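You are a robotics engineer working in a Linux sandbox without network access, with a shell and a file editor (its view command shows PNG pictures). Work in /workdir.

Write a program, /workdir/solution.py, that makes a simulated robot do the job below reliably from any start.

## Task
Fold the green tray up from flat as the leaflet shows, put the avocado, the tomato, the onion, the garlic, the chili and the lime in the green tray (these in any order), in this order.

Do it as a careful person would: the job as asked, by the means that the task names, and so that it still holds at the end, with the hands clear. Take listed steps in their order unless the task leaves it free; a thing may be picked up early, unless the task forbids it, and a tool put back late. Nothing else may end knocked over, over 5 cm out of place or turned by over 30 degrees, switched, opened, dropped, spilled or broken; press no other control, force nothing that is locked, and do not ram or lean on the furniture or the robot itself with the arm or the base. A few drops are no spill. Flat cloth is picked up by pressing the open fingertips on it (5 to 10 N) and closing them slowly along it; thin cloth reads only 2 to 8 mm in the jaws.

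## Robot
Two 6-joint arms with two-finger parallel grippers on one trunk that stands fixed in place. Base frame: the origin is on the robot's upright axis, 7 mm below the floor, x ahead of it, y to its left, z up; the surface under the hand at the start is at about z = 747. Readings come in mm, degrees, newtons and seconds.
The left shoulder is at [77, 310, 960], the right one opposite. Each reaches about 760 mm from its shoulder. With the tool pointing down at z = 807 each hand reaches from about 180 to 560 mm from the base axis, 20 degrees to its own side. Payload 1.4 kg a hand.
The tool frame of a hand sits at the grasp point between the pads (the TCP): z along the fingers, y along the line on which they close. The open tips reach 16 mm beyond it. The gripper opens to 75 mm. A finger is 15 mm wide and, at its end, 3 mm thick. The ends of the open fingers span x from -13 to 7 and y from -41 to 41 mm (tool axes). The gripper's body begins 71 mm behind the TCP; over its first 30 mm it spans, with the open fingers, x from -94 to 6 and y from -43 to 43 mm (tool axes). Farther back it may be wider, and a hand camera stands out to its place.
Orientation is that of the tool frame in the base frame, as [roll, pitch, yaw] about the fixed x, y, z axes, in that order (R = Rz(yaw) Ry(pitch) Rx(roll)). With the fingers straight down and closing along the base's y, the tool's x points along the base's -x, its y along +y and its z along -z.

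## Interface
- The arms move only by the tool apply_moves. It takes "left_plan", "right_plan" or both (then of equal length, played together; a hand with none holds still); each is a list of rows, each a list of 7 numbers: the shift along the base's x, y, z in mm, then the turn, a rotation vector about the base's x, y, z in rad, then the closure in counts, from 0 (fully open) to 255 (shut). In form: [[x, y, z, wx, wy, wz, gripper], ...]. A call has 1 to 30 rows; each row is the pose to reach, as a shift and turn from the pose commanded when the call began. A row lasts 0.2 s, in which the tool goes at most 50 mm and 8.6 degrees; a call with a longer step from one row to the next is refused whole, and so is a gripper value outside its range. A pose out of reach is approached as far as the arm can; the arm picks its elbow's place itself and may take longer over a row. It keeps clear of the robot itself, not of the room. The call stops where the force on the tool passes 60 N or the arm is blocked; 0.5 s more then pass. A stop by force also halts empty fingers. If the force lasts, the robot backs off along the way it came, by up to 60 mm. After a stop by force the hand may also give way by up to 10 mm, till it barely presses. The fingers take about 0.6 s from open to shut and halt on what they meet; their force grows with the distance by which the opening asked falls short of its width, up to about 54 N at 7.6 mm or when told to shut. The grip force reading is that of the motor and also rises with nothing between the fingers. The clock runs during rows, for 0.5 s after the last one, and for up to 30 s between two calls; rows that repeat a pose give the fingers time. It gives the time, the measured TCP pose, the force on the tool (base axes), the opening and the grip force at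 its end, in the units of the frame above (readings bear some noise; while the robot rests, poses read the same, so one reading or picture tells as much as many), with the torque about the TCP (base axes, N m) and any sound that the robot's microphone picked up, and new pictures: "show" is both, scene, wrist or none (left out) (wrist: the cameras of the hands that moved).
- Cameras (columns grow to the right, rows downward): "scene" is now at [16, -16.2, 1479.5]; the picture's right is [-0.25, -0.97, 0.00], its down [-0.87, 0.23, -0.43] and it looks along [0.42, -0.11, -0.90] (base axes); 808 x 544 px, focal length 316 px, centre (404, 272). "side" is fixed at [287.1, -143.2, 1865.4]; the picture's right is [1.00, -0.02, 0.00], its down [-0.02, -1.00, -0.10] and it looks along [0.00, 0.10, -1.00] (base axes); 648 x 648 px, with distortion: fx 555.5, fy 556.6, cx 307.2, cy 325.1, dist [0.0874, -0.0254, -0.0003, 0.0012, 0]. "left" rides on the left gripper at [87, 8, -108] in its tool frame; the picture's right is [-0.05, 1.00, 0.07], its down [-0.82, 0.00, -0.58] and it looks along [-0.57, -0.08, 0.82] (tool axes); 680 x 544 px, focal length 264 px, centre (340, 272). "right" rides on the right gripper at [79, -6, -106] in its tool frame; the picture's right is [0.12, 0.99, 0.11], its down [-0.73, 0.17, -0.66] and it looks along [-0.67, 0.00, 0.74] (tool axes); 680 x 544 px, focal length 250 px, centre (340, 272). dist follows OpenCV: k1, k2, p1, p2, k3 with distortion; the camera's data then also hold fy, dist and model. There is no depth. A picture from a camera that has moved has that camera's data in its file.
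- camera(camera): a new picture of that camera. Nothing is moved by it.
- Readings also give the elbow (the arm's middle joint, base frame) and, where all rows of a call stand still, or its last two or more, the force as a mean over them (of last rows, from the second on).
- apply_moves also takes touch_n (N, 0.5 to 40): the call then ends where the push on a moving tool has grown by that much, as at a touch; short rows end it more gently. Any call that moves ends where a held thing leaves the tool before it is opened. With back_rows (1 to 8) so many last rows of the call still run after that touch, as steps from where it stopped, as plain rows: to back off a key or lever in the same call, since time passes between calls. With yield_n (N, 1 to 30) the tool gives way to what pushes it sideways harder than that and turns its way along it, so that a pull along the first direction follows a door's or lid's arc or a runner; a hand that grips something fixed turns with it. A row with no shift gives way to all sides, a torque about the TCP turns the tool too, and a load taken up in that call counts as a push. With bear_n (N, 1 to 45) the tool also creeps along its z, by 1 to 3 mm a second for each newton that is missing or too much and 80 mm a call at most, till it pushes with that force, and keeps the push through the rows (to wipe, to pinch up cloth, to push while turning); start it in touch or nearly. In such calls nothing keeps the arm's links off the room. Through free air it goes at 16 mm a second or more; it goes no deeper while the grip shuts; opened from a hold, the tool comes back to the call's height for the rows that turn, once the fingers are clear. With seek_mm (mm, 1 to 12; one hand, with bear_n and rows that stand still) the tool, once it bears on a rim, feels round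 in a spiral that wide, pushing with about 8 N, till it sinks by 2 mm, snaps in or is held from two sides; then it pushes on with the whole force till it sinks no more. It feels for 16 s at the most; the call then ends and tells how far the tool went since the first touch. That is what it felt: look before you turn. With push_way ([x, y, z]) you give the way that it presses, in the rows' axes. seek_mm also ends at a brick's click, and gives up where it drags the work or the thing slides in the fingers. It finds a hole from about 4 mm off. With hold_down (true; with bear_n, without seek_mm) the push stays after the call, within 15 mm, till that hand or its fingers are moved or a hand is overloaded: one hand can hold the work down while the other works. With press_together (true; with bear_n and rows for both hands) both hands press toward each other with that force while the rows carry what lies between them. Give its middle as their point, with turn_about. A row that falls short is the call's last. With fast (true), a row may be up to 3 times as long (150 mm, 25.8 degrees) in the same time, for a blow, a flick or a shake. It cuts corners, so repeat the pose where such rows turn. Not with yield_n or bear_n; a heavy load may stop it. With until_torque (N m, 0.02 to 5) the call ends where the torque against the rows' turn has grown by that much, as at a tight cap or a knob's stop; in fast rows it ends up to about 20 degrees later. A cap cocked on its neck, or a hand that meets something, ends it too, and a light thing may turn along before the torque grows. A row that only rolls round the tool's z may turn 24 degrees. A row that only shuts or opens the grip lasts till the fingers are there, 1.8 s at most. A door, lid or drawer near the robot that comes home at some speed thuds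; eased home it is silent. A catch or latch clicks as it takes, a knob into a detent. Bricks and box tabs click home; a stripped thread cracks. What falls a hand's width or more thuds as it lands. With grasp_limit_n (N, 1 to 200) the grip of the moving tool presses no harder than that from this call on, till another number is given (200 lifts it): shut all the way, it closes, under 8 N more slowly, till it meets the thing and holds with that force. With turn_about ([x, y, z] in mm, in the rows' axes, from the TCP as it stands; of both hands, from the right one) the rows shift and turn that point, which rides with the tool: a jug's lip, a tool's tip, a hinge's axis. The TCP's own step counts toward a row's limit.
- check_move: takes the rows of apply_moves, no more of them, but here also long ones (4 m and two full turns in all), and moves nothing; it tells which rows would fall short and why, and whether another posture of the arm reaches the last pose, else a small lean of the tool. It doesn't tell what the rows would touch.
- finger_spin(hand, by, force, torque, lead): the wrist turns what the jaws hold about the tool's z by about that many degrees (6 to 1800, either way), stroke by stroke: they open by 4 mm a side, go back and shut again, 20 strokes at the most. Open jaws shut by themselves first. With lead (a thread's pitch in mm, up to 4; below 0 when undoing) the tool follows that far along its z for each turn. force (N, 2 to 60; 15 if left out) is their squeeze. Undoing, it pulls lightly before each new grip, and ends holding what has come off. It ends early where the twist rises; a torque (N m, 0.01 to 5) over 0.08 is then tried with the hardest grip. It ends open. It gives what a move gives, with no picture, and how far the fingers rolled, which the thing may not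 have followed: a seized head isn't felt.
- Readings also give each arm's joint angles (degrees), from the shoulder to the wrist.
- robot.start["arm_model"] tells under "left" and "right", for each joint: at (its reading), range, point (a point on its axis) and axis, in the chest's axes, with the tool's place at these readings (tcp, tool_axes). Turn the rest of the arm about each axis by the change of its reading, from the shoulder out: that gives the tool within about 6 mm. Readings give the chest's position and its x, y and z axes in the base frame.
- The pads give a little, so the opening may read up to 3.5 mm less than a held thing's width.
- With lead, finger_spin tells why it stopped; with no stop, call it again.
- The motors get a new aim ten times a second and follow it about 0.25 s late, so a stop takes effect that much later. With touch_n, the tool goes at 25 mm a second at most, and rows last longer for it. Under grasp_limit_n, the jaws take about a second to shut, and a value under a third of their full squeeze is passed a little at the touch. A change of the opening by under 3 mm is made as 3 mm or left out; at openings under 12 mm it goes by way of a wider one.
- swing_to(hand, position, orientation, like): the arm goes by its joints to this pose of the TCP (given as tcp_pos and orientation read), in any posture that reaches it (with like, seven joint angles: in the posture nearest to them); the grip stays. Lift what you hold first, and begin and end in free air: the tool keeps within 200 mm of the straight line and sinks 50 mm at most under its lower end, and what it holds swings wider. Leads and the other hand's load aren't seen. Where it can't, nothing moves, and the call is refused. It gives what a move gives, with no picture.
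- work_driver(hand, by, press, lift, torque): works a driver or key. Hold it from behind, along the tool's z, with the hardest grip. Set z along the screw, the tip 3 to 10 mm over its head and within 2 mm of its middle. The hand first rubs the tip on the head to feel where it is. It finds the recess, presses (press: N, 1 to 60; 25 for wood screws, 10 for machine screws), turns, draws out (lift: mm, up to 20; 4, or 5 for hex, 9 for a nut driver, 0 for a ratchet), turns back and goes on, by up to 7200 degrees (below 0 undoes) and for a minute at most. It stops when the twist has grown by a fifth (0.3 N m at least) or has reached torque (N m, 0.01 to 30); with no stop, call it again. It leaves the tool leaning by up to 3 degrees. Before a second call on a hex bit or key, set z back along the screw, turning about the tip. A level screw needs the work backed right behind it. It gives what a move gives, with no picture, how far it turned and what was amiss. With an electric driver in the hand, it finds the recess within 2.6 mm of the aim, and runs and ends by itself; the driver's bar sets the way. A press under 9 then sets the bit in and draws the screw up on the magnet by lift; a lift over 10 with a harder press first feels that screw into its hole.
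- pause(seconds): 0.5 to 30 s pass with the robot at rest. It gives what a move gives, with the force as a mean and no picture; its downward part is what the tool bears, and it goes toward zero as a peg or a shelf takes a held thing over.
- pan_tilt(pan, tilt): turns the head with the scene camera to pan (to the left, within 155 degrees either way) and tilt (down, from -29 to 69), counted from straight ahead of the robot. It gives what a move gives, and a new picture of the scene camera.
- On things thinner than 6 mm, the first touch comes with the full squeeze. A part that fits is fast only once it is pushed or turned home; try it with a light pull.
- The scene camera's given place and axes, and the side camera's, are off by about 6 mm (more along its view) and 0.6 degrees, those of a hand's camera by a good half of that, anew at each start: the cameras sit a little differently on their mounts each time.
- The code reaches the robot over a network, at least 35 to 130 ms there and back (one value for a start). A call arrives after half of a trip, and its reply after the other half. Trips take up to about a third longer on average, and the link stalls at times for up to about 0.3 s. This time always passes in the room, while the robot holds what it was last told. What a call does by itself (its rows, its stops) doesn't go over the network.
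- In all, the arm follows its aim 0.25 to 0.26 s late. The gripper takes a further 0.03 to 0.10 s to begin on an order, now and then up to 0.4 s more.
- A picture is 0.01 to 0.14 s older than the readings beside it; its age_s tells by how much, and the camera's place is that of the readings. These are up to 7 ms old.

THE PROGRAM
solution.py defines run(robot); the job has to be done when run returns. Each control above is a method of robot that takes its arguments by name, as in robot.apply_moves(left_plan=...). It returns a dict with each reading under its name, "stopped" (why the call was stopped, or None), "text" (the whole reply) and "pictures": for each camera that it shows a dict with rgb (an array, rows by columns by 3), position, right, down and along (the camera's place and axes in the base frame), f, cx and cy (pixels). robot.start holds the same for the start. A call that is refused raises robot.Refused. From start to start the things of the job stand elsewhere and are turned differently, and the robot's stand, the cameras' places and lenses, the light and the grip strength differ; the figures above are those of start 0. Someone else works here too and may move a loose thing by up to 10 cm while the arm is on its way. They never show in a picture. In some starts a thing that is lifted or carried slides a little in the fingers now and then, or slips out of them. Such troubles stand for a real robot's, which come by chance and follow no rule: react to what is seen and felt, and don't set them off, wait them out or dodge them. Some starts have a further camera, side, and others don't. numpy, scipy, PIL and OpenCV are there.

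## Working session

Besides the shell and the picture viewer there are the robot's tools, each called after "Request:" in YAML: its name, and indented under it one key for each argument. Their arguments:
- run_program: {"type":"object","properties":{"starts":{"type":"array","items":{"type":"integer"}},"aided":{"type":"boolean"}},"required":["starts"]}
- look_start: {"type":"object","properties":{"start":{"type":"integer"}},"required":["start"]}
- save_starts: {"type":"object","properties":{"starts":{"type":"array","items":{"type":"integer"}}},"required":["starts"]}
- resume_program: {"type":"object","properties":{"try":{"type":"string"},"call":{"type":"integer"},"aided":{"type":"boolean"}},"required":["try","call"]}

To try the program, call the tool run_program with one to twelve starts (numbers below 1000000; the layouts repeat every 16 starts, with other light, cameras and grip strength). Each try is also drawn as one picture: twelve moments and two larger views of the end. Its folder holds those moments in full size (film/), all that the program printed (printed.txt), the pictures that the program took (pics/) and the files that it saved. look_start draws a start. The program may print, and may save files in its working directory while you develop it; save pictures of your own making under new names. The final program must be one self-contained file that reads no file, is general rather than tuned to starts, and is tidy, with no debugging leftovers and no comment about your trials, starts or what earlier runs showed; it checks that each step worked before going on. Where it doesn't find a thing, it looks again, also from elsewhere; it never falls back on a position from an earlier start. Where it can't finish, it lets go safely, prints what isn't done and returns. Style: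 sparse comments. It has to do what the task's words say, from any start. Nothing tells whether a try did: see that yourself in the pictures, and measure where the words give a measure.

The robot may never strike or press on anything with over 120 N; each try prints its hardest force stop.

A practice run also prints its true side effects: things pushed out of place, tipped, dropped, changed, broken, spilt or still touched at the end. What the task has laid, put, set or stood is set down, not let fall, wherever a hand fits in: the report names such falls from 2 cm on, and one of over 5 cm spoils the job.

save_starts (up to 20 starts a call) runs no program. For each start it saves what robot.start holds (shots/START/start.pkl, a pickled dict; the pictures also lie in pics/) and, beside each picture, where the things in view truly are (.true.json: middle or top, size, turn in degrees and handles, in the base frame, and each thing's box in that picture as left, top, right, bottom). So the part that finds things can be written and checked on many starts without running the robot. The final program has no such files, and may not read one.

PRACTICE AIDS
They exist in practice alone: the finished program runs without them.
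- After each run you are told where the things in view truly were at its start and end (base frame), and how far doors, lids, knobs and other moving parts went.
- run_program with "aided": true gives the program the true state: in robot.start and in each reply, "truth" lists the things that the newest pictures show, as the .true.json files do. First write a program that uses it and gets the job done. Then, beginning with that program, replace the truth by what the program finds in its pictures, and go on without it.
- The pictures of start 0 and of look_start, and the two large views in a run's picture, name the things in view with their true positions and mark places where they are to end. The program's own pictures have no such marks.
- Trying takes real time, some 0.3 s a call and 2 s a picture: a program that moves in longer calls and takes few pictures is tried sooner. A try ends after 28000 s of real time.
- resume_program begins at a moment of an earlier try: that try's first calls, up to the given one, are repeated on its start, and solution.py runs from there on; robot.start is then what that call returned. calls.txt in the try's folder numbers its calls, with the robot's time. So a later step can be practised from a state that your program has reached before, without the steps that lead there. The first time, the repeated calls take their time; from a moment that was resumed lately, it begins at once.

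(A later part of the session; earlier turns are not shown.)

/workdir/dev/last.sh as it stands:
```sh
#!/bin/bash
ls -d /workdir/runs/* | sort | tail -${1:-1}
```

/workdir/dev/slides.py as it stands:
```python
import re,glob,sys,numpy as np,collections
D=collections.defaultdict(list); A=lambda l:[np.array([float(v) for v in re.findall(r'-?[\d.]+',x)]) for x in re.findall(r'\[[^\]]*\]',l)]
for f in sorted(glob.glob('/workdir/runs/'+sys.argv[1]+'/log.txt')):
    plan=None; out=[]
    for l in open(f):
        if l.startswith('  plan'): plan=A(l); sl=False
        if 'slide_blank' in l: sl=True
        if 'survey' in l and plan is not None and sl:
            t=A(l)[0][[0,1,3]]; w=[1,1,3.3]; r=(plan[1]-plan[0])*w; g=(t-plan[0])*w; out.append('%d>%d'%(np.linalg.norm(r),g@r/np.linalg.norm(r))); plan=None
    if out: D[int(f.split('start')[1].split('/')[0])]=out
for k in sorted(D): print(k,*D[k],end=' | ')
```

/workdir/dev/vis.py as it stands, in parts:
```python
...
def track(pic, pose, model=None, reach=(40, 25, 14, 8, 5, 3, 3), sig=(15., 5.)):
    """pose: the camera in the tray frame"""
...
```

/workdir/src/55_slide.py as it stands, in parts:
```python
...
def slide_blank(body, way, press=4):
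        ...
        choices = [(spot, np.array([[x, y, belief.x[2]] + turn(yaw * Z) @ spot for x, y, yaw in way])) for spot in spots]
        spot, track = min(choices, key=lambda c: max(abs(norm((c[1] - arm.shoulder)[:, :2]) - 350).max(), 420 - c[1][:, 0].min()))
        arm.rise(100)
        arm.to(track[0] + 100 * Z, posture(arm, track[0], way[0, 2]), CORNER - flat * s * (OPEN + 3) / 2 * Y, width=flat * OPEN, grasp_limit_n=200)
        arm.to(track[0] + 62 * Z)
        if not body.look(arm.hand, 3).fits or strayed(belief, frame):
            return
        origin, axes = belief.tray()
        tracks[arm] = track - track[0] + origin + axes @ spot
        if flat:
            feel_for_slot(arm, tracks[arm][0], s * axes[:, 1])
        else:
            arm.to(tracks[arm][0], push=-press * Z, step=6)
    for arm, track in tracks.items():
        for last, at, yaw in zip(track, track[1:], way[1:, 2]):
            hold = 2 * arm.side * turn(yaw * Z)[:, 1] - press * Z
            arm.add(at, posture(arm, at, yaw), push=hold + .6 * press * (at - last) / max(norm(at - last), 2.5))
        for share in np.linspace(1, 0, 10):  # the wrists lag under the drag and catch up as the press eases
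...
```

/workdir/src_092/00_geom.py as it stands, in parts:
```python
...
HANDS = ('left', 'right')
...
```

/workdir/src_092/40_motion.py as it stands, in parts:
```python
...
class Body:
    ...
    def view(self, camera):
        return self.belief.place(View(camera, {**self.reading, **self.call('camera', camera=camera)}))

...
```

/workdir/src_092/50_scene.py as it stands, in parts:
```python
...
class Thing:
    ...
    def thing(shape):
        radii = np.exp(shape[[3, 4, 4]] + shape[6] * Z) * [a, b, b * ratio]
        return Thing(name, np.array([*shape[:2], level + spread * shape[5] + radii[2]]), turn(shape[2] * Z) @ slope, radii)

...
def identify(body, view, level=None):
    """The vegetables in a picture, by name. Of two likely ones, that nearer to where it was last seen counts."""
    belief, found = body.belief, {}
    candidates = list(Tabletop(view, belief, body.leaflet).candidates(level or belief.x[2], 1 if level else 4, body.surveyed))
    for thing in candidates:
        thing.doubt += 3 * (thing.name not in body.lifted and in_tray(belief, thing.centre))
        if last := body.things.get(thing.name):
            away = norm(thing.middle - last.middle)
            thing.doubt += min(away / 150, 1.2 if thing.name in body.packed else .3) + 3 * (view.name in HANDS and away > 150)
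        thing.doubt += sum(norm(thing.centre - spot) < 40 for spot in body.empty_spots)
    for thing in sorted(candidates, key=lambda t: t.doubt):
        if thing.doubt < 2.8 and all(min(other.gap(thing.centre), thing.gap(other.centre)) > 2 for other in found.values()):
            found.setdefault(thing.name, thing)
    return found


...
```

```bash
cd /workdir && cat src/00_geom.py src/10_arm.py src/20_card.py; cat dev/hook.py dev/mk.sh
```

```text
"""Folds the green tray as the leaflet shows and packs the six vegetables into it. Units: mm, degrees, N."""
import itertools
import re
from collections import namedtuple

import cv2
import numpy as np
from scipy.ndimage import grey_erosion, uniform_filter1d
from scipy.optimize import least_squares
from scipy.spatial import ConvexHull
from scipy.spatial.transform import Rotation

HANDS = ('left', 'right')
SIDE = {'left': 1, 'right': -1}
HAND_ON = {1: 'left', -1: 'right'}
X, Y, Z = np.eye(3)
DOWN = np.diag([-1., 1., -1.])
RAD = np.pi / 180


class Failed(Exception):
    pass


# ---------------------------------------------------------------- geometry

def sin(a):
    return np.sin(np.radians(a))


def cos(a):
    return np.cos(np.radians(a))


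def norm(v):
    return np.linalg.norm(v, axis=-1)


def unit(v):
    return np.asarray(v, float) / (norm(v)[..., None] + 1e-12)


def dot(a, b):
    return np.sum(a * b, axis=-1)


def turn(rotvec):
    return cv2.Rodrigues(np.radians(np.asarray(rotvec, float)))[0]


def turn_of(R):
    return np.degrees(Rotation.from_matrix(R).as_rotvec())


def box(xs, ys, zs):
    return [(x, y, z) for x in xs for y in ys for z in zs]


BALL = unit(np.array([v for v in box(*[range(-2, 3)] * 3) if max(map(abs, v)) == 2]))


class Solid:
    """A convex body."""

    def __init__(self, points, planes=None):
        self.points = np.array(points, float)
        self.planes = np.unique(ConvexHull(points).equations.round(5), axis=0) if planes is None else planes

    def placed(self, p, R):
        normals = self.planes[:, :3] @ R.T
        return Solid(self.points @ R.T + p, np.c_[normals, self.planes[:, 3] - normals @ p])

    def entry(self, origin, rays, grow=0.):
        """Where each ray enters the body, in ray lengths; inf for a miss."""
        slope = rays @ self.planes[:, :3].T + 1e-9
        t = (grow - self.planes[:, :3] @ origin - self.planes[:, 3]) / slope
        near = np.where(slope < 0, t, 0).max(-1)
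        return np.where(np.maximum(near, 0) < np.where(slope > 0, t, np.inf).min(-1), near, np.inf)

    def gap(self, points):
        return (points @ self.planes[:, :3].T + self.planes[:, 3]).max(-1)


def first_hit(solids, origin, rays, grow=0.):
    return np.min([s.entry(origin, rays, grow) for s in solids], axis=0)


# ---------------------------------------------------------------- arms

JOINT_RANGE = np.array([[-148, 173], [-88, 118], [14, 175], [-88, 88], [2, 178], [-118, 118]], float)
SERVO_GIVE = np.array([.16, .14, .17, 4., 4.1, 6.])  # degrees per N m
CHEST = np.array([0, 0, 960.])
UPPER_ARM, FOREARM, WRIST, ELBOW_BEND = 264., 252.3, 74., 13.76
TCP_FROM_WRIST = np.array([44.5, 0, 166.3])
FINGER = {s: Solid(box((-5, 6), (0, 3 * s), [16]) + box((-72, 6), (0, 25 * s), [-62])) for s in (1, -1)}
PALM = Solid(box((-94, 6), (-43, 43), (-62, -104)))
CUFF = Solid(box((-78, -10), (-34, 34), (-104, -235)))
CAMERA = Solid(box((55, 110), (-30, 30), (-95, -140)))
LENS = Solid(np.vstack([12 * BALL, box([-85], (-12, 12), (-30, -55))]))  # with its bracket, from the camera's place


def forward(hand, q):
    """Tool place and axes, and a point and the axis of each joint."""
    s = SIDE[hand]
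    out = np.array([cos(q[0]), -s * sin(q[0]), 0])
    across = np.array([-out[1], out[0], 0])
    pitch = q[1] + q[2] + q[3]
    upper, fore, wrist, pivot = (out * sin(a) + Z * cos(a) for a in (q[1], q[1] + q[2] - ELBOW_BEND, pitch, pitch - 90))
    points = np.cumsum([CHEST + [60, 300 * s, 0], 20 * out, UPPER_ARM * upper, FOREARM * fore, WRIST * wrist, 0 * Z], 0)
    z = wrist * sin(q[4]) - s * across * cos(q[4])
    R = np.column_stack([-pivot, np.cross(pivot, z), z]) @ turn(-s * q[5] * Z)
    return points[5] + R @ TCP_FROM_WRIST, R, points, np.array([-s * Z, across, across, across, s * pivot, -s * z])


def inverse(hand, p, R):
    s = SIDE[hand]
    w = p - R @ TCP_FROM_WRIST - CHEST - [60, 300 * s, 0]
    out = unit([w[0], w[1], 0])
    z = R[:, 2]
    pitch = np.arctan2(z @ out, z[2]) % (2 * np.pi)
    r, h = w @ out - WRIST * np.sin(pitch) - 20, w[2] - WRIST * np.cos(pitch)
    c = (r * r + h * h - UPPER_ARM ** 2 - FOREARM ** 2) / (2 * UPPER_ARM * FOREARM)
    bend = np.arccos(np.clip(c, -1, 1))
    shoulder = np.arctan2(r, h) - np.arctan2(FOREARM * np.sin(bend), UPPER_ARM + FOREARM * np.cos(bend))
    elbow = bend + ELBOW_BEND * RAD
    pivot = np.sin(pitch) * Z - np.cos(pitch) * out
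    return np.degrees([-s * np.arctan2(out[1], out[0]), shoulder, elbow, pitch - shoulder - elbow,
                       np.pi / 2 + s * np.arcsin(z[1] * out[0] - z[0] * out[1]),
                       s * np.arctan2(-R[:, 1] @ pivot, -R[:, 0] @ pivot)])


def slack(q):
    return np.minimum(q - JOINT_RANGE[:, 0], JOINT_RANGE[:, 1] - q).min()


def torques(hand, q, force, moment):
    """Joint torques from the arm's own weight, and from a wrench at the tool."""
    p, R, points, axes = forward(hand, q)
    masses = ((1.3, points[1:3].mean(0), 2), (1., points[2:4].mean(0), 3), (.45, points[3], 3), (.4, points[4], 4),
              (.8, p - 106 * R[:, 2], 6))
    sink = np.cross(axes, Z)
    weight = sum(9.81 * m * dot(sink, c - points) * (np.arange(6) < n) for m, c, n in masses)
    return weight / 1000, dot(axes, np.cross(p - points, force)) / 1000 + axes @ moment


def hand_solids(p, R, width):
    return [FINGER[s].placed(p + s * width / 2 * R[:, 1], R) for s in (1, -1)] + [b.placed(p, R) for b in (PALM, CUFF, CAMERA)]


def link_solids(hand, q):
    points = forward(hand, q)[2]
    ball = 42 * unit(np.array(box((-1, 1), (-1, 1), (-1, 1)) + [X, Y, Z, -X, -Y, -Z]))
    return [Solid(np.vstack([a + ball, b + ball])) for a, b in zip(points[1:4], points[2:5])]


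def read_pose(reading, hand):
    return (np.array(reading[hand + '_tcp_pos'], float),
            Rotation.from_euler('xyz', reading[hand + '_orientation'], degrees=True).as_matrix())


# ---------------------------------------------------------------- the card
# Tray frame: x towards the back wall, y along the tray to the left, z up from the table.

CARD = 3.
HALF_WIDTH, HALF_LENGTH, EAR_ROOT, WALL, RIM, INNER = 86.5, 133.3, 130., 53.3, 6.8, 50.2
FLAP = WALL + RIM + INNER
SLOT = np.array([46.3, 126.5, 0])
INSIDE = np.array([HALF_WIDTH, HALF_LENGTH - RIM]) - CARD / 2


class Panel:
    """A stiff part of the blank, given flat, with samples along its edges (which run anticlockwise)."""

    def __init__(self, parent, pivot, axis, corners, cuts, mirror):
        self.parent, self.pivot, self.axis = parent, np.array([*np.multiply(pivot, mirror), CARD / 2]), axis
        self.solid = Solid([(*np.multiply(c, mirror), z) for c in corners for z in (0, CARD)])
        rows = []
        for line, flips in cuts:
            for a, b in zip(np.array(line, float), line[1:]):
                d = unit(b - a)
                for t in np.linspace(0, 1, max(5, round(norm(b - a) / 3)) + 1)[1:-1]:
                    rows += [[*(a + t * (b - a)) * m, CARD / 2, d[1] * m[0], -d[0] * m[1], 0] for m in np.multiply(flips, mirror)]
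        self.points, self.normals = np.hsplit(np.reshape(rows, (-1, 6)), 2)


def make_panels():
    once, both_x, both_y = [(1, 1)], [(1, 1), (-1, 1)], [(1, 1), (1, -1)]
    edge, top, rim, end = HALF_WIDTH + WALL, HALF_LENGTH + WALL, HALF_LENGTH + WALL + RIM, HALF_LENGTH + FLAP
    slot = [(28.2, 123.8), (28.2, 129.1), (64.3, 129.1), (64.3, 123.8), (28.2, 123.8)]
    ear = [(138, EAR_ROOT), (133.7, 188), (122.2, 211.6), (94, 211.6), (90.7, 207), (90.7, EAR_ROOT)]

    def strip(x0, y0, x1, y1):
        return [(-x0, y0), (x0, y0), (x1, y1), (-x1, y1)]

    panels = {'floor': Panel(None, (0, 0), Z, strip(HALF_WIDTH, -HALF_LENGTH, HALF_WIDTH, HALF_LENGTH),
                             [(slot, both_x + [(1, -1), (-1, -1)])], (1, 1))}
    for s in (1, -1):
        wall = [(x, y) for x in (HALF_WIDTH, edge) for y in (-EAR_ROOT, EAR_ROOT)]
        panels['wall', s] = Panel('floor', (HALF_WIDTH, 0), -s * Y, wall,
                                  [([(edge, 0), (edge, EAR_ROOT)], both_y), ([(85, EAR_ROOT), (85, 0)], both_y)], (s, 1))
        for t in (1, -1):
            panels['ear', s, t] = Panel(('wall', s), (0, EAR_ROOT), t * X, ear, [(ear, once)], (s, t))
        panels['outer', s] = Panel('floor', (0, HALF_LENGTH), s * X, strip(88, HALF_LENGTH, 88, top),
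                                   [([(88.3, HALF_LENGTH + 4), (88.3, top)], both_x), ([(0, 132), (80, 132)], both_x)], (1, s))
        panels['rim', s] = Panel(('outer', s), (0, top), s * X, strip(84.5, top, 84.5, rim),
                                 [([(0, top - 1.5), (80, top - 1.5)], both_x)], (1, s))
        panels['inner', s] = Panel(('rim', s), (0, rim), s * X, strip(84.5, rim, 81.5, end),
                                   [([(84, rim), (81.1, end), (65, end)], both_x), ([(28, end), (0, end)], both_x)], (1, s))
    return panels


PANELS = make_panels()
HINGES = list(PANELS)[1:]


def ancestry(name):
    return [] if name == 'floor' else [name] + ancestry(PANELS[name].parent)


def pose_panels(origin, axes, angles):
    poses = {'floor': (origin, axes)}
    for name, angle in zip(HINGES, angles):
        panel = PANELS[name]
        p, R = poses[panel.parent]
        folded = R @ turn(angle * panel.axis)
        poses[name] = p + (R - folded) @ panel.pivot, folded
    return poses


def edge_samples(poses, names):
    """Points on the edges, their outward directions, their panels' normals and which hinges carry them."""
    parts = [(PANELS[n].points @ poses[n][1].T + poses[n][0], PANELS[n].normals @ poses[n][1].T,
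              np.tile(poses[n][1][:, 2], (len(PANELS[n].points), 1)),
              np.tile([h in ancestry(n) for h in HINGES], (len(PANELS[n].points), 1))) for n in names]
    return [np.vstack(column) for column in zip(*parts)]


def panel_solids(poses, names=PANELS):
    return [PANELS[n].solid.placed(*poses[n]) for n in names]


import pickle, glob, time, sys
np.set_printoptions(precision=1, suppress=True, linewidth=220)
_log = None
def log(*a):
    global _log
    if _log is None: _log = open('log.txt', 'a')
    print(*a, file=_log, flush=True)
_print = print
def print(*a, **k):
    _print(*a, **k) if k else log('SAY', *a)
    if not k and sys.exc_info()[1] and not isinstance(sys.exc_info()[1], Failed): import traceback; log(traceback.format_exc())
def short(n):
    if n[0] == 'wall': return 'B' if n[1] > 0 else 'F'
    if n[0] == 'ear': return ('l' if n[2] > 0 else 'r') + ('b' if n[1] > 0 else 'f')
    return ('L' if n[1] > 0 else 'R') + {'outer': 'o', 'rim': 't', 'inner': 'i'}[n[0]]
def truename(n, flip):
    fb = lambda s: 'back' if s * flip > 0 else 'front'; lr = lambda s: 'left' if s * flip > 0 else 'right'
    if n[0] == 'wall': return 'green tray %s wall' % fb(n[1])
    if n[0] == 'ear': return 'green tray %s %s ear' % (lr(n[2]), fb(n[1]))
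    return 'green tray %s %s' % (lr(n[1]), {'outer': 'outer wall', 'rim': 'wall top', 'inner': 'inner wall'}[n[0]])
_Body = Body
class Body(_Body):
    def __init__(self, robot):
        if robot.start['time_s']: robot.start['pictures'] = {h: {'position': 0 * Z} for h in HANDS}
        _Body.__init__(self, robot); self.n = 0; self.truth = {}; self.extra = {}; self.note(robot.start); self.resumed = False
        for f in ['/workdir/runs/%s/state2.pk' % SRC] if self.reading['time_s'] else []:
            with open(f, 'rb') as fh:
                try:
                    while True:
                        k, st = pickle.load(fh)
                        if st[0] == AT: best = st; self.resumed = True
                except EOFError: pass
            if self.resumed:
                self.n, self.truth, self.extra, bel, arms = best; self.belief.__dict__.update(bel)
                for s in arms:
                    a = self.arms[s]; a.__dict__.update(arms[s]); a.queue = []; a.command = Row(*a.command) if len(a.command) > 2 else Row(*a.command, a.width, 0 * Z, 40.)
                k = self.extra.get('body')
                if k: self.clicks, self.table_edge = k[0], k[2]; self.leaflet = k[1] and Solid(*k[1]); self.things, self.packed = ({n: Thing(*v) for n, v in d.items()} for d in self.extra.get('things', ({}, {})))
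                self.workplace = self.extra.get('workplace') or self.belief.tray(); self.stage = self.extra.get('stage'); self.lifted = self.extra.get('lifted', set())
                for s, a in self.arms.items():
                    if 'lens' not in arms[s]: r = robot.camera(camera=a.hand); p, R = read_pose(robot.start, a.hand); a.lens = (r['pictures'][a.hand]['position'] - p) @ R; globals()['AT'] += 1
                break
        assert self.resumed or not self.reading['time_s']
        import atexit; atexit.register(self.save); self.n = globals().get('AT', self.n) if self.resumed else 0
    def key(self): return (self.reading['time_s'], [round(v) for h in HANDS for v in self.reading[h + '_tcp_pos']])
    def save(self):
        self.extra['workplace'] = self.workplace; self.extra['stage'] = self.stage; self.extra['lifted'] = self.lifted
        self.extra['body'] = self.clicks, self.leaflet and (self.leaflet.points, self.leaflet.planes), self.table_edge
        self.extra['things'] = [{n: (t.name, t.centre, t.axes, t.radii) for n, t in d.items()} for d in (self.things, self.packed)]
        with open('state2.pk', 'ab') as f:
            pickle.dump((self.key(), (self.n, self.truth, self.extra, {k: v for k, v in self.belief.__dict__.items() if k != 'seen'},
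                                      {s: {k: tuple(v) if k == 'command' else v for k, v in a.__dict__.items() if k not in ('body', 'queue')} for s, a in self.arms.items()})), f)
    def note(self, r):
        self.now = {t['name']: t for t in r.get('truth', [])}; self.truth.update(self.now)
    def call(self, control, **kw):
        self.save(); self.n += 1
        r = _Body.call(self, control, **kw); self.note(r)
        if control == 'apply_moves':
            f = sys._getframe(1)
            while f.f_code.co_name in ('run', 'to', 'grip', 'run_both', 'play', 'brace') and f.f_back.f_code.co_name != '<module>': f = f.f_back
            with open('moves.txt', 'a') as fh:
                for h in HANDS:
                    if h + '_plan' in kw: a = self.arms[SIDE[h]]; print('#%d' % self.n, f.f_code.co_name, h[0], a.where().round().astype(int), 'w%.1f' % a.opening(), 'g%.0f' % r[h + '_gripper_force'], a.force().round().astype(int), file=fh)
        extra = [l for l in r['text'].split('\n') if l and not l.startswith(('left_', 'right_', 'chest', 'head', 'time_s', 'left joints', 'right joints', 'taken', 'stops so far'))]
        if r.get('stopped') and not extra: extra = ['STOP ' + r['stopped'][:60]]
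        if extra and (control != 'check_move' or 'short' in r['text']): log('  #%d' % self.n, ' | '.join(extra).replace('the force on the tool changed by as much as was asked; the commanded pose now lies on the row\'s line, as far along as the tool got', 'touch').replace('out of reach, approached as far as the arm can', 'OOR')[:170])
        return r
    def play(self, plans, **o):
        r = _Body.play(self, plans, **o)
        with open('servo.txt', 'a') as fh:
            for a in plans: print(self.n, a.side, '%.1f' % norm(a.command.push), *('%.2f' % v for v in np.r_[inverse(a.hand, a.command.p, a.command.R), inverse(a.hand, *read_pose(r, a.hand)), r[a.hand + '_wrist_force']]), file=fh)
        return r
    def look(self, camera, shift=.5, ranges=None, tag=None):
        B = self.belief; before = B.x.copy(), B.cov.copy(), dict(B.card)
        v = _Body.look(self, camera, shift, ranges)
        r = dict(v.reading); pic = dict(r['pictures'][camera]); pic['rgb'] = cv2.imencode('.png', pic['rgb'], [cv2.IMWRITE_PNG_COMPRESSION, 1])[1]; r['pictures'] = {camera: pic}
        pickle.dump((camera, r, shift, ranges, before), open('look%03d.pk' % self.n, 'wb'))
        self.report(tag or (lambda f: f.f_back.f_code.co_name if f.f_code.co_name == 'inspect' else '~' + f.f_code.co_name)(sys._getframe(1)), camera, '%d/%d' % (v.match.hits, v.match.misses), ranges)
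        return v
    def view(self, camera):
        v = _Body.view(self, camera); B = self.belief
        if sys._getframe(1).f_code.co_name != 'look':
            r = dict(v.reading); pic = dict(r['pictures'][camera]); pic['rgb'] = cv2.imencode('.png', pic['rgb'], [cv2.IMWRITE_PNG_COMPRESSION, 1])[1]; r['pictures'] = {camera: pic}
            pickle.dump((camera, r, 3, None, (B.x.copy(), B.cov.copy(), dict(B.card))), open('view%03d.pk' % self.n, 'wb'))
        return v
    def peek(self, camera, tag=''):
        self.call('camera', camera=camera); self.report(tag, camera, '', None, False)
    def report(self, tag, camera, text, ranges, est=True):
        B = self.belief; t = self.truth.get('green tray'); flip = -1 if t and t['yaw'] > 0 else 1; out = []
        for n in HINGES:
            a = B.angle(*n); tr = self.now.get(truename(n, flip), {}).get('now'); old = self.extra.get(n, (0, 0))
            if (ranges and n in ranges) or abs(a - old[0]) > 2.5 or (tr is not None and (abs(tr - old[1]) > 1.5 or (est and abs(tr - a) > 5))):
                out.append(short(n) + ('%.0f' % a if est else '') + ('' if tr is None else '(%.0f)' % tr)); self.extra[n] = a, old[1] if tr is None else tr
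        if est: out.append('T%s' % B.x[:4].round(0).astype(int))
        if camera in HANDS:
            a = self.arms[SIDE[camera]]; p, R = a.tool(); o, T = B.tray()
            out.append('tip%s w%.0f F%s' % (((p + R @ a.point - o + (B.x[B.JITTER[:3]] if est else 0)) @ T).round(0).astype(int), a.opening(), a.force().round(0).astype(int)))
        log('#%d %s %s %s' % (self.n, tag, camera[0], text), *out)

_survey, _plan_slide, _identify, _Errand = survey, plan_slide, identify, Errand
def I(v): return str(np.round(v).astype(int).tolist()).replace(' ', '')
def err(body, g):
    t = body.truth.get('green tray'); off = body.belief.x[:3] - t['centre'] + 1.5 * Z if t else 0 * Z
    return I((g.middle - off - (body.truth[g.name]['centre'] if g.name in body.truth else 0))[:2])
def survey(body):
    _survey(body)
    log('#%d survey T' % body.n, I(body.belief.x[:4]), '' if body.leaflet else 'NOLEAF', *[(n[0].upper() if n in body.packed else n[0]) + err(body, g) + '%.1f' % g.doubt for n, g in sorted(body.things.items())])
def plan_slide(body):
    r = _plan_slide(body); log('  plan', I(r[0]), I(r[-1])); return r
def identify(body, view, level=None):
    r = _identify(body, view, level); n = body.extra.get('target')
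    if view.name in HANDS:
        p, R = body.arms[SIDE[view.name]].tool()
        log('#%d ~sees' % body.n, *([err(body, r[n]), I(2 * r[n].radii[:2]), 'z%.0f' % (r[n].centre[2] - r[n].radii[2] - body.belief.x[2]), 'in' + I((r[n].centre - p) @ R), '%.1f' % r[n].doubt] if n in r else ['NOT', list(r)]))
    return r
class Errand(_Errand):
    def run(self):
        self.body.extra['target'] = self.name; _Errand.run(self)
    def grasp(self):
        _Errand.grasp(self); log('#%d pick' % self.body.n, self.name, 'w%.1f' % self.arm.opening(), self.body.truth.get(self.name, {}).get('size', [0, 0])[1], I(self.held.centre))
    def feel_table(self, at):
        r = _Errand.feel_table(self, at); log('#%d ~felt' % self.body.n, '%.0f' % (r - self.body.belief.x[2]), 'F' + I(self.arm.force())); return r
    def lower(self, at, way, beyond=0):
        r = _Errand.lower(self, at, way, beyond); arm = self.arm; R = arm.R
        log('#%d ~lower' % arm.body.n, I(at), 'lean%.0f yaw%.0f' % (np.degrees(np.arccos(min(-R[2, 2], 1))), np.degrees(np.arctan2(-R[0, 1], R[1, 1]))), 'w%.0f' % arm.opening(), I(arm.where() - at), 'F' + I(arm.force()), '' if r else 'BLOCKED'); return r
#!/bin/bash
cat /workdir/src/*.py /workdir/dev/hook.py "$@" > /workdir/solution.py
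```

```bash
cd /workdir && python3 dev/slides.py '096*' ; python3 dev/slides.py '092*'; cat dev/brief.sh; cat dev/e47.py
```

```text
4 127>122 27>18 | 11 130>106 26>34 81>71 18>16 | 13 45>29 19>14 38>20 26>16 | 47 48>32 18>12 | 13 45>11 33>15 16>3 16>0 52>12 34>10 27>8 19>2 21>2 19>6 | 32 32>31 40>38 | 34 17>9 47>39 | 41 116>110 53>54 | 42 69>72 25>26 | 43 131>103 22>22 70>55 | 46 50>48 110>106 | 47 49>3 45>0 49>3 48>2 | #!/bin/bash
# counts of steps and anything unusual
for r in $(/workdir/dev/last.sh $1); do echo -n "== $(basename $r) "; for k in plan raise_wall crease_wall fold_ear start_flap close_end; do echo -n "${k:0:2}$(grep -c " $k " $r/log.txt) "; done
grep -v "survey\|plan\|~\|: touch$\|raise_wall\|crease_wall\|fold_ear\|start_flap\|close_end\|hold_down\|tuck_ears\|heard: click\(, click\)*$" $r/log.txt | sed 's/  */ /g; s/^#[0-9]* pick \(.\)[a-z]* w/\1/; s/\.0 \[/[/; s/; the commanded pose.*//; s/ (the readings are.*//; s/ (1 is at the shoulder)//' | cut -c1-130 | head -${2:-30} | tr '\n' ';'; echo; done
_ffs=feel_for_slot
def feel_for_slot(arm,at,across):
    n=arm.body.n; _ffs(arm,at,across); log('  slot',(arm.body.n-n)//2,I(arm.where()-at),I(arm.force()))
def run(robot):
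    body=Body(robot); find_tray(body)
    for arm in body.arms.values(): persist(calibrate,body,arm)
    persist(raise_wall,body,1); body.stage='the rest'; lay_ready(body); survey(body)
```

```bash
cd /workdir && python3 - <<'E'
p='src/55_slide.py'; s=open(p).read()
s=s.replace("""        tracks[arm] = track - track[0] + origin + axes @ spot
""","""        backlash = flat * np.clip((track - track[0]) * X / 2, -9, 9)
        tracks[arm] = origin + axes @ spot + track - track[0] + backlash
""")
open(p,'w').write(s)
p='src/50_scene.py'; s=open(p).read()
s=s.replace("""1.2 if thing.name in body.packed else .3) + 3 * (view.name in HANDS and away > 150)""","""1.2 if close_up or thing.name in body.packed else .3) + 3 * (close_up and away > 150)""")
s=s.replace("""    belief, found = body.belief, {}
    candidates = list(""","""    belief, found, close_up = body.belief, {}, view.name in HANDS
    candidates = list(""")
open(p,'w').write(s)
E
grep -n "close_up" src/50_scene.py; cat dev/hv.py; ls runs | tail -20
```

```text
218:    belief, found, close_up = body.belief, {}, view.name in HANDS
224:            thing.doubt += min(away / 150, 1.2 if close_up or thing.name in body.packed else .3) + 3 * (close_up and away > 150)
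# all head views of the given runs: identify, and list errors
__name__='x'; exec(open('/workdir/dev/tv.py').read())
from multiprocessing import get_context
class Bd: pass
def one(f):
    run=os.path.dirname(f); n=int(f[-6:-3]); B,v,leaf,edge,truth,off=load(f)
    if (v.name=='scene')!=(MODE=='h') or n not in _S[run]: return None
    B.finished=B.x[B.FOLD].min()>60
    ex=_S[run][n][2]; b=Bd(); b.belief=B; b.leaflet=leaf; b.empty_spots=[]; b.surveyed={}; b.lifted=ex.get('lifted',set()); tgt=ex.get('target'); ex=_S[run][n-1][2]
    b.things,b.packed=({k:Thing(*x) for k,x in d.items()} for d in ex.get('things',({},{})))
    if v.name=='scene':
        if not b.things or not sight_tray(B,v): return None
        if min(abs(v.reading[h+'_tcp_pos'][1]) for h in HANDS)<400: return None
        b.things={k:t for k,t in b.things.items() if k in b.packed}
        off=B.x[:3]-_S[run][n][1]['green tray']['centre']+1.5*Z
    elif not tgt or '090_start1/' in f and n>500: return None
    r=identify(b,v); T=_S[run][n][1]
    return [(f[14:-3],k,k in r and np.r_[(r[k].middle-off-T[k]['centre'])[:2],r[k].doubt,getattr(r[k],'dbg',0),2*r[k].radii[1]/T[k]['size'][1]]) for k in (VEG if v.name=='scene' else [tgt])]
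MODE=sys.argv[1]; fs=sorted(f for a in sys.argv[2:] for f in glob.glob('/workdir/runs/'+a+'/view*.pk'))
sys.modules['x']=sys.modules['__main__']
with get_context('fork').Pool(os.cpu_count()) as P: res=[x for r in P.map(one,fs,4) if r for x in r]
for k in VEG:
    g=np.array([e for _,n,e in res if n==k and e is not False and norm(e[:2])<30])
    print(k,len(g),'rms',np.sqrt((g[:,:2]**2).mean(0)).round(1),'doubt %.1f/%.1f'%(g[:,2].mean(),g[:,2].max()),'dbg %.3f %.3f'%(g[:,3].min(),np.median(g[:,3])),'size %.3f %.3f'%(g[:,4].mean(),g[:,4].std()))
print(*['%s %s %s;'%(f[4:].replace('start','s').replace('/view',':'),n[0],'-' if e is False else '%d,%d d%.1f %.3f'%tuple(e[:4])) for f,n,e in res if e is False or norm(e[:2])>=30][:60])
090_start5
090_start6
090_start7
090_start8
091_start5
092_start13
092_start32
092_start34
092_start41
092_start42
092_start43
092_start46
092_start47
093_start13
094_start47
095_start47
096_start11
096_start13
096_start4
096_start47
```

```bash
cd /workdir && grep -n -i "body\|steps farther\|SAY" runs/092_start13/log.txt | cut -c1-260 | head -20; grep -n -i "body" runs/092_start13/calls.txt | cut -c1-400 | head -5
```

```text
54:  #197 right hand OOR: row 2 (row 2: the arm would meet the robot's body; short by 33.0 mm and 0.0 degrees)
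56:  #199 right hand OOR: row 1 (row 1: the arm would meet the robot's body; short by 7.0 mm and 7.0 degrees)
57:  #200 right hand OOR: row 2 (row 2: the arm would meet the robot's body; short by 5.0 mm and 4.0 degrees)
58:SAY Beginning a step anew: row 1 steps farther than a row can; nothing moved.
70:  #246 right hand OOR: row 2 (row 2: the arm would meet the robot's body; short by 23.0 mm and 0.0 degrees)
159:SAY The tray is folded and packed.
```

```bash
cd /workdir && cat src/30_est.py
```

```text
# ---------------------------------------------------------------- seeing the tray

def sample(image, uv):
    flat = np.asarray(uv, np.float32).reshape(len(uv), -1, 2)
    return cv2.remap(image, flat, None, cv2.INTER_LINEAR, borderMode=cv2.BORDER_REPLICATE).reshape(uv.shape[:-1] + image.shape[2:])


class View:
    """A picture, with the readings taken beside it and the best known place of its camera."""

    def __init__(self, name, reading):
        picture = reading['pictures'][name]
        self.name, self.reading = name, reading
        self.rgb = cv2.GaussianBlur(picture['rgb'].astype(np.float32), (0, 0), .7) + 3
        self.colour = np.log(self.rgb) @ np.float32([[1, 0, 0], [-1, -1, 1], [0, 1, 0]])  # redness, blueness, brightness
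        self.size = np.array(self.rgb.shape[1::-1])
        self.f, self.centre = picture['f'], np.array([picture['cx'], picture['cy']]) - .5
        axes = np.column_stack([picture['right'], picture['down'], picture['along']])
        self.told = np.array(picture['position'], float), Rotation.from_matrix(axes).as_matrix()
        self.eye, self.axes = self.told
        self.card, self.robot = np.array([-.4, -.3, 4.5]), []

    def project(self, points):
        d = (points - self.eye) @ self.axes
        return self.centre + self.f * d[..., :2] / np.maximum(d[..., 2:], 1e-3)

    def rays(self, uv):
        return (uv - self.centre) / self.f @ self.axes[:, :2].T + self.axes[:, 2]

    def on_level(self, uv, z):
        rays = self.rays(uv)
        return self.eye + rays * (z - self.eye[2]) / np.minimum(rays[..., 2:], -1e-3)

    def inside(self, uv, border=4):
        return ((uv > border) & (uv < self.size - 1 - border)).all(-1)

    def shows(self, points):
        return self.inside(self.project(points)) & (first_hit(self.robot, self.eye, points - self.eye, 3) > 1)

    def cover(self, solids, grow):
        """The pixels that show these bodies."""
        uv = np.stack(np.meshgrid(*(np.arange(.5, n, 2) for n in self.size)), -1)
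        rays, covered = self.rays(uv), np.zeros(uv.shape[:2], bool)
        for solid in solids:
            corners, depth = self.project(solid.points), ((solid.points - self.eye) @ self.axes[:, 2]).min()
            margin = 3 * grow * self.f / depth if depth > 10 else np.inf
            near = ((uv > corners.min(0) - margin) & (uv < corners.max(0) + margin)).all(-1)
            covered[near] |= np.isfinite(solid.entry(self.eye, rays[near], grow))
        return covered.repeat(2, 0).repeat(2, 1)[:self.size[1], :self.size[0]]

    def find_edges(self, points, outward, normals, slot, card, reach):
        """Looks across each edge sample, as far as reach (px), for where its green face ends."""
        facing = np.sign(dot(self.eye - points, normals))[:, None] * normals
        points = points + CARD / 2 * facing
        uv = self.project(points)
        across = unit(self.project(points + np.cross(normals, outward)) - uv)[:, ::-1] * [1, -1]
        spread = dot(self.project(points + outward) - uv, across)
        across *= np.sign(spread)[:, None]
        cut = dot(self.project(points - CARD * facing) - uv, across)
        depth = (points - self.eye) @ self.axes[:, 2]
        behind = first_hit(card, self.eye, self.rays(uv + (np.maximum(cut, 0) + 2.5)[:, None] * across)) - depth
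        before = first_hit(card, self.eye, self.rays(uv)) - depth
        contrast = (cut > 1) | np.isinf(behind) | slot
        usable = self.shows(points) & (abs(spread) > np.where(slot, .3, .12)) & (before > -3) & (behind > np.where(slot, -12, 12))
        reach = np.broadcast_to(reach, len(uv))
        steps = np.arange(-np.ceil(reach.max()) - 2, np.ceil(reach.max()) + 2.1, .5)
        shift, found = np.zeros(len(uv)), np.zeros(len(uv), bool)
        if usable.any():
            red, green, _ = np.moveaxis(sample(self.rgb, uv[usable, None] + steps[:, None] * across[usable, None]), 2, 0)
            excess = np.maximum(green - np.exp(-self.card[0] - .42) * red, -2)
            hue = np.log(green / red) + self.card[0]
            by_hue = contrast[usable, None]
            fade = np.minimum(hue[:, :-8] - hue[:, 8:], .45) / .45 * (excess[:, 8:] < .6 * excess[:, :-8])
            shade = np.minimum(abs(np.log(green[:, :-8] / green[:, 8:])) / .3, 1)
            score = np.where(by_hue, fade, shade) * (hue[:, :-8] > -.25)
            score = cv2.blur(score, (5, 1))
            away = abs(steps[4:-4]) / reach[usable, None]
            rows = np.arange(len(score))
            best = (score * (1 - .5 * away ** 2) * (away <= 1)).argmax(1)
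            slope = np.where(by_hue, np.maximum(-np.diff(excess), 0), abs(np.diff(green)))
            weights = slope[rows[:, None], best[:, None] + np.arange(8)] ** 2 + 1e-9
            shift[usable] = steps[4 + best] + weights @ np.linspace(-1.75, 1.75, 8) / weights.sum(1)
            found[usable] = score[rows, best] > .4
        return dict(points=points, across=across, hit=uv + shift[:, None] * across, shift=shift,
                    found=found & self.inside(uv + shift[:, None] * across), due=usable & contrast)


class Match:
    """How well a state accounts for the edges in a picture."""

    def __init__(self, x, info, edges):
        self.x, self.info, self.edges = x, info, edges
        self.hits, self.misses = edges['found'].sum(), (edges['due'] & ~edges['found']).sum()

    def __gt__(self, other):
        return self.hits - self.misses / 2 > other.hits - other.misses / 2


class Belief:
    """Kalman estimate of the tray's place and fold angles and of the errors in the arms' and cameras' readings."""
    TRAY, FOLD, TRUNK, HEAD, JITTER = (np.arange(a, b) for a, b in ((0, 4), (4, 16), (16, 22), (58, 64), (64, 70)))
    ARM = {'left': np.arange(22, 40), 'right': np.arange(40, 58)}  # joint offsets, joint flex, camera mount

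    def __init__(self):
        self.x = np.zeros(70)
        self.x[:3] = 400, 0, 742
        for part in self.ARM.values():
            self.x[part[6:12]] = .08, .08, .08, .45, .45, .5
        arm = [1.5, 1.5, 1.5, 3, 3, 3, .03, .03, .03, .12, .12, .2, 2.5, 2.5, 2.5, .3, .3, .3]
        self.cov = np.diag(np.square([50, 50, 15, 20] + [.05] * 12 + [3, 3, 3, .6, 1, 1.2] + arm * 2 + [6, 6, 9, .9, .6, .6] + [1] * 6))
        self.card, self.finished = {}, False

    def forget(self, part, spread, value=None):
        self.cov[part, :] = self.cov[:, part] = 0
        self.cov[part, part] = np.square(spread)
        if value is not None:
            self.x[part] = value

    def blur(self, part, spread):
        self.cov[part, part] += np.square(spread)

    def tray(self, x=None):
        x = self.x if x is None else x
        return x[:3].copy(), turn(x[3] * Z)

    def angle(self, *name):
        return self.x[self.FOLD[HINGES.index(name)]]

    def panels(self, x=None):
        x = self.x if x is None else x
        return pose_panels(*self.tray(x), x[self.FOLD])

    def folded(self, name, point):
        """Where a point of the flat blank now is in the tray's frame."""
        p, R = pose_panels(0 * Z, np.eye(3), self.x[self.FOLD])[name]
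        return p + R @ point

    def tool(self, hand, reading, x=None):
        """Where the tool truly is."""
        x = self.x if x is None else x
        offset, flex, _ = x[self.ARM[hand]].reshape(3, 6)
        q = inverse(hand, *read_pose(reading, hand))
        force = np.array(reading[hand + '_wrist_force'])
        weight, load = torques(hand, q, force, reading[hand + '_moment'])
        p, R = forward(hand, q + offset + flex * (weight + load * np.clip(norm(force) / 6 - .5, 0, 1)))[:2]
        lean = turn(x[self.TRUNK[3:]])
        return CHEST + x[self.TRUNK[:3]] + lean @ (p - CHEST), lean @ R

    def joints_for(self, hand, p, R, push=0 * Z, point=0 * Z):
        """The joint command that brings the tool truly to a pose while a point of it pushes with a force."""
        offset, flex, _ = self.x[self.ARM[hand]].reshape(3, 6)
        lean = turn(self.x[self.TRUNK[3:]])
        q = inverse(hand, CHEST + lean.T @ (p - CHEST - self.x[self.TRUNK[:3]]), lean.T @ R)
        weight, load = torques(hand, q, -push, np.cross(R @ point, -push) / 1000)
        command = q - offset - flex * (weight + load) - SERVO_GIVE * load
        return command, min(slack(command), q[2] - JOINT_RANGE[2, 0])

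    def camera(self, view, x):
        eye, axes = view.told
        if view.name in HANDS:
            (p0, R0), (p, R) = read_pose(view.reading, view.name), self.tool(view.name, view.reading, x)
            mount = x[self.ARM[view.name][12:]]
            eye, axes = p + R @ (R0.T @ (eye - p0) + mount[:3]), R @ turn(mount[3:]) @ R0.T @ axes
        else:
            eye, axes = eye + axes @ x[self.HEAD[:3]], axes @ turn(x[self.HEAD[3:]])
        return eye + x[self.JITTER[:3]], turn(x[self.JITTER[3:]]) @ axes

    def place(self, view):
        """Gives a new picture its camera's place and the robot's parts that may hide things in it."""
        load = norm(view.reading[view.name + '_wrist_force']) if view.name in HANDS else 0
        self.forget(self.JITTER, np.repeat([.9, .22], 3) * max(1 + 2 * self.finished, load / 8), 0)
        view.eye, view.axes = self.camera(view, self.x)
        view.robot = []
        for hand in HANDS:
            view.robot += hand_solids(*self.tool(hand, view.reading), view.reading[hand + '_grip_width'])[:4 + (hand != view.name)]
            if hand != view.name:
                view.robot += link_solids(hand, inverse(hand, *read_pose(view.reading, hand)))
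        view.card = self.card.get(view.name, view.card)
        return view

    def camera_slopes(self, view, x):
        parts = np.r_[self.TRUNK, self.ARM[view.name]] if view.name in HANDS else self.HEAD
        eye, axes = self.camera(view, x)
        slopes = np.zeros((6, len(x)))
        for i in np.r_[parts, self.JITTER]:
            moved, turned = self.camera(view, x + .01 * (np.arange(len(x)) == i))
            spin = turned @ axes.T
            slopes[:, i] = np.r_[moved - eye, spin[2, 1], spin[0, 2], spin[1, 0]] / .01
        return slopes

    def fit(self, view, names, reaches, start):
        """Fits the named panels' edges to the picture, from coarse to fine."""
        x, prior = start.copy(), np.linalg.inv(self.cov)
        slopes = self.camera_slopes(view, x)
        for reach in reaches:
            view.eye, view.axes = self.camera(view, x)
            if reach == 4:
                slopes = self.camera_slopes(view, x)
            poses = self.panels(x)
            points, outward, normals, carried = edge_samples(poses, names)
            seen = view.find_edges(points, outward, normals, ~(carried.any(1) | self.finished), panel_solids(poses), reach)
            ok = seen['found']
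            points, across, miss = seen['points'][ok], seen['across'][ok], seen['shift'][ok]
            local = (points - view.eye) @ view.axes
            pull = np.c_[across, -dot(across, local[:, :2]) / local[:, 2]] * view.f / local[:, 2:] @ view.axes.T
            J = -np.c_[pull, np.cross(points - view.eye, pull)] @ slopes
            J[:, self.TRAY] = np.c_[pull, np.cross(points - x[:3], pull)[:, 2] * RAD]
            for i, name in enumerate(HINGES):
                (p, R), panel = poses[name], PANELS[name]
                J[:, self.FOLD[i]] = np.cross(points - p - R @ panel.pivot, pull) @ R @ panel.axis * RAD * carried[ok, i]
            noise = np.hypot(1.2, 1.2 * view.f / local[:, 2])
            plausible = abs(miss + J @ (x - self.x)) < 4 * np.sqrt(dot(J @ self.cov, J)) + noise
            step = np.zeros(len(x))
            for share in (.5, .3, .2, .15):
                scale = np.maximum(share * reach, noise / 2.5)
                weights = plausible / (1 + ((miss - J @ step) / scale) ** 2) ** 2 / (2.5 * scale) ** 2
                info = prior + J.T @ (J * weights[:, None])
                step = np.linalg.solve(info, J.T @ (weights * miss) + prior @ (self.x - x))
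            x += step
        seen['found'][np.flatnonzero(ok)] = abs(miss - J @ step) < noise
        return Match(x, info, seen)

    def sweep(self, view, name, angles, names):
        """How well the named panels' edges show in the picture at each angle of a hinge."""
        x, i = self.x.copy(), self.FOLD[HINGES.index(name)]
        poses = self.panels(x)
        fixed = panel_solids(poses, [n for n in PANELS if name not in ancestry(n)])
        (p, R), panel = poses[name], PANELS[name]
        pivot = p + R @ panel.pivot
        turns = np.array([turn((a - x[i]) * R @ panel.axis) for a in angles])
        points, outward, normals, _ = edge_samples(poses, names)
        points, outward, normals = (np.einsum('aij,nj->ani', turns, v[::2]).reshape(-1, 3) for v in (points - pivot, outward, normals))
        seen = view.find_edges(points + pivot, outward, normals, False, fixed, 4)
        score = np.where(seen['found'], 1.4 * np.exp(-(seen['shift'] / 3) ** 2) - .4, -.4 * seen['due'])
        return score.reshape(len(angles), -1).sum(1)

    def guesses(self, view, ranges):
        """The likeliest sets of angles for the hinges that have been moved."""
        if not ranges:
            return [(0, self.x.copy())]
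        name, *rest = sorted(ranges, key=HINGES.index)
        angles = np.arange(ranges[name][0], ranges[name][1] + 1, 1.)
        names = [n for n in HINGES if name in ancestry(n) and not set(ancestry(n)) & set(rest)]
        score = self.sweep(view, name, angles, names) - 2 * ((angles - angles.mean()) / len(angles)) ** 2
        i, found = self.FOLD[HINGES.index(name)], []
        for _ in range(2):
            best = score.argmax()
            self.x[i] = angles[best]
            found += [(score[best] + s, x) for s, x in self.guesses(view, {n: ranges[n] for n in rest})]
            top, score[abs(angles - angles[best]) < 6] = score[best], -np.inf
            if score.max() < .6 * top:
                break
        return sorted(found, key=lambda f: -f[0])[:3]

    def observe(self, part, slopes, miss, noise):
        J = np.zeros((len(miss), len(self.x)))
        J[:, part] = slopes
        gain = self.cov @ J.T @ np.linalg.inv(J @ self.cov @ J.T + noise ** 2 * np.eye(len(miss)))
        self.x = self.x + gain @ miss
        self.cov = self.cov - gain @ J @ self.cov
        self.cov = (self.cov + self.cov.T) / 2

    def sight_fingertips(self, view):
        """The shut fingertips, seen against the card, tell how the camera sits on the hand."""
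        self.place(view)
        p, R = self.tool(view.name, view.reading)
        tip = p + R @ [6, 0, 16]
        uv = view.project(tip)
        up = unit(uv - view.project(tip - R[:, 2]))
        side = np.array([-up[1], up[0]])
        steps = np.arange(-16, 16.1, .25)
        red, green, _ = np.moveaxis(sample(view.rgb, uv + steps[:, None, None] * up + steps[:, None] * side), 2, 0)
        excess = green - np.exp(-view.card[0] - .42) * red
        finger = excess < .55 * np.median(excess[-12:])
        rows = np.flatnonzero(finger.sum(1) < 10)
        if len(rows) and 16 < rows[0] < len(steps) - 16 and finger[rows[0] + 6:].mean() < .01:
            end = np.flatnonzero(finger[rows[0] - 8])
            if 18 < len(end) < 48 and np.ptp(end) < 48:
                slopes = np.array([view.project(tip - axis) - uv for axis in R.T]).T
                self.observe(self.ARM[view.name][12:15], slopes, steps[rows[0]] * up + steps[end].mean() * side, .8)
                return True
        return False

    def update(self, view, shift=.5, ranges=None):
        """Takes in a picture. shift: how far the tray may have slid; ranges: the spans that moved hinges may lie in."""
        ranges = ranges or {}
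        self.blur(self.TRAY, [shift, shift, .02, shift / 3])
        self.blur(self.FOLD, np.where(abs(self.x[self.FOLD]) > 3, 1.5, .1))
        if self.finished:
            self.forget(self.FOLD, .7, 90)
        for name, (low, high) in ranges.items():
            self.forget(self.FOLD[HINGES.index(name)], high - low, (low + high) / 2)
        self.place(view)
        origin, axes = self.tray()
        floor = origin + np.array(box(range(-70, 71, 10), range(-110, 111, 10), [CARD])) @ axes.T
        colours = sample(view.colour, view.project(floor))[view.shows(floor)]
        if len(colours) > 30 and np.percentile(colours[:, 0], 40) < -.2:
            view.card = self.card[view.name] = np.percentile(colours, 40, axis=0)
        swept = {name: span for name, span in ranges.items() if np.ptp(span) > 30}
        reaches, still = (40, 25, 14, 8, 4, 3), [n for n in PANELS if not set(ancestry(n)) & set(swept)]
        fits = []
        for offset in itertools.product((0, 22, -22), repeat=2):
            fits.append(self.fit(view, still, reaches, self.x + np.pad(offset, (0, len(self.x) - 2))))
            if fits[-1].hits > max(60, 4 * fits[-1].misses):
                break
        best = max(fits)
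        if swept:
            before, self.x = self.x, best.x
            starts = self.guesses(view, swept)
            self.x = before
            best = max(self.fit(view, PANELS, reaches[2:], start) for _, start in starts)
        view.match, view.fits = best, best.hits > max(60, 1.5 * best.misses)
        if view.fits:
            self.x, self.cov = best.x, np.linalg.inv(best.info)
        view.eye, view.axes = self.camera(view, self.x)
        return view.fits
```

```bash
cd /workdir && dev/mk.sh && python3 -c "import ast;ast.parse(open('solution.py').read())" && df -h /workdir | tail -1 && nproc
```

```text
/dev/vda        252G  7.5G   74G  10% /
2
```

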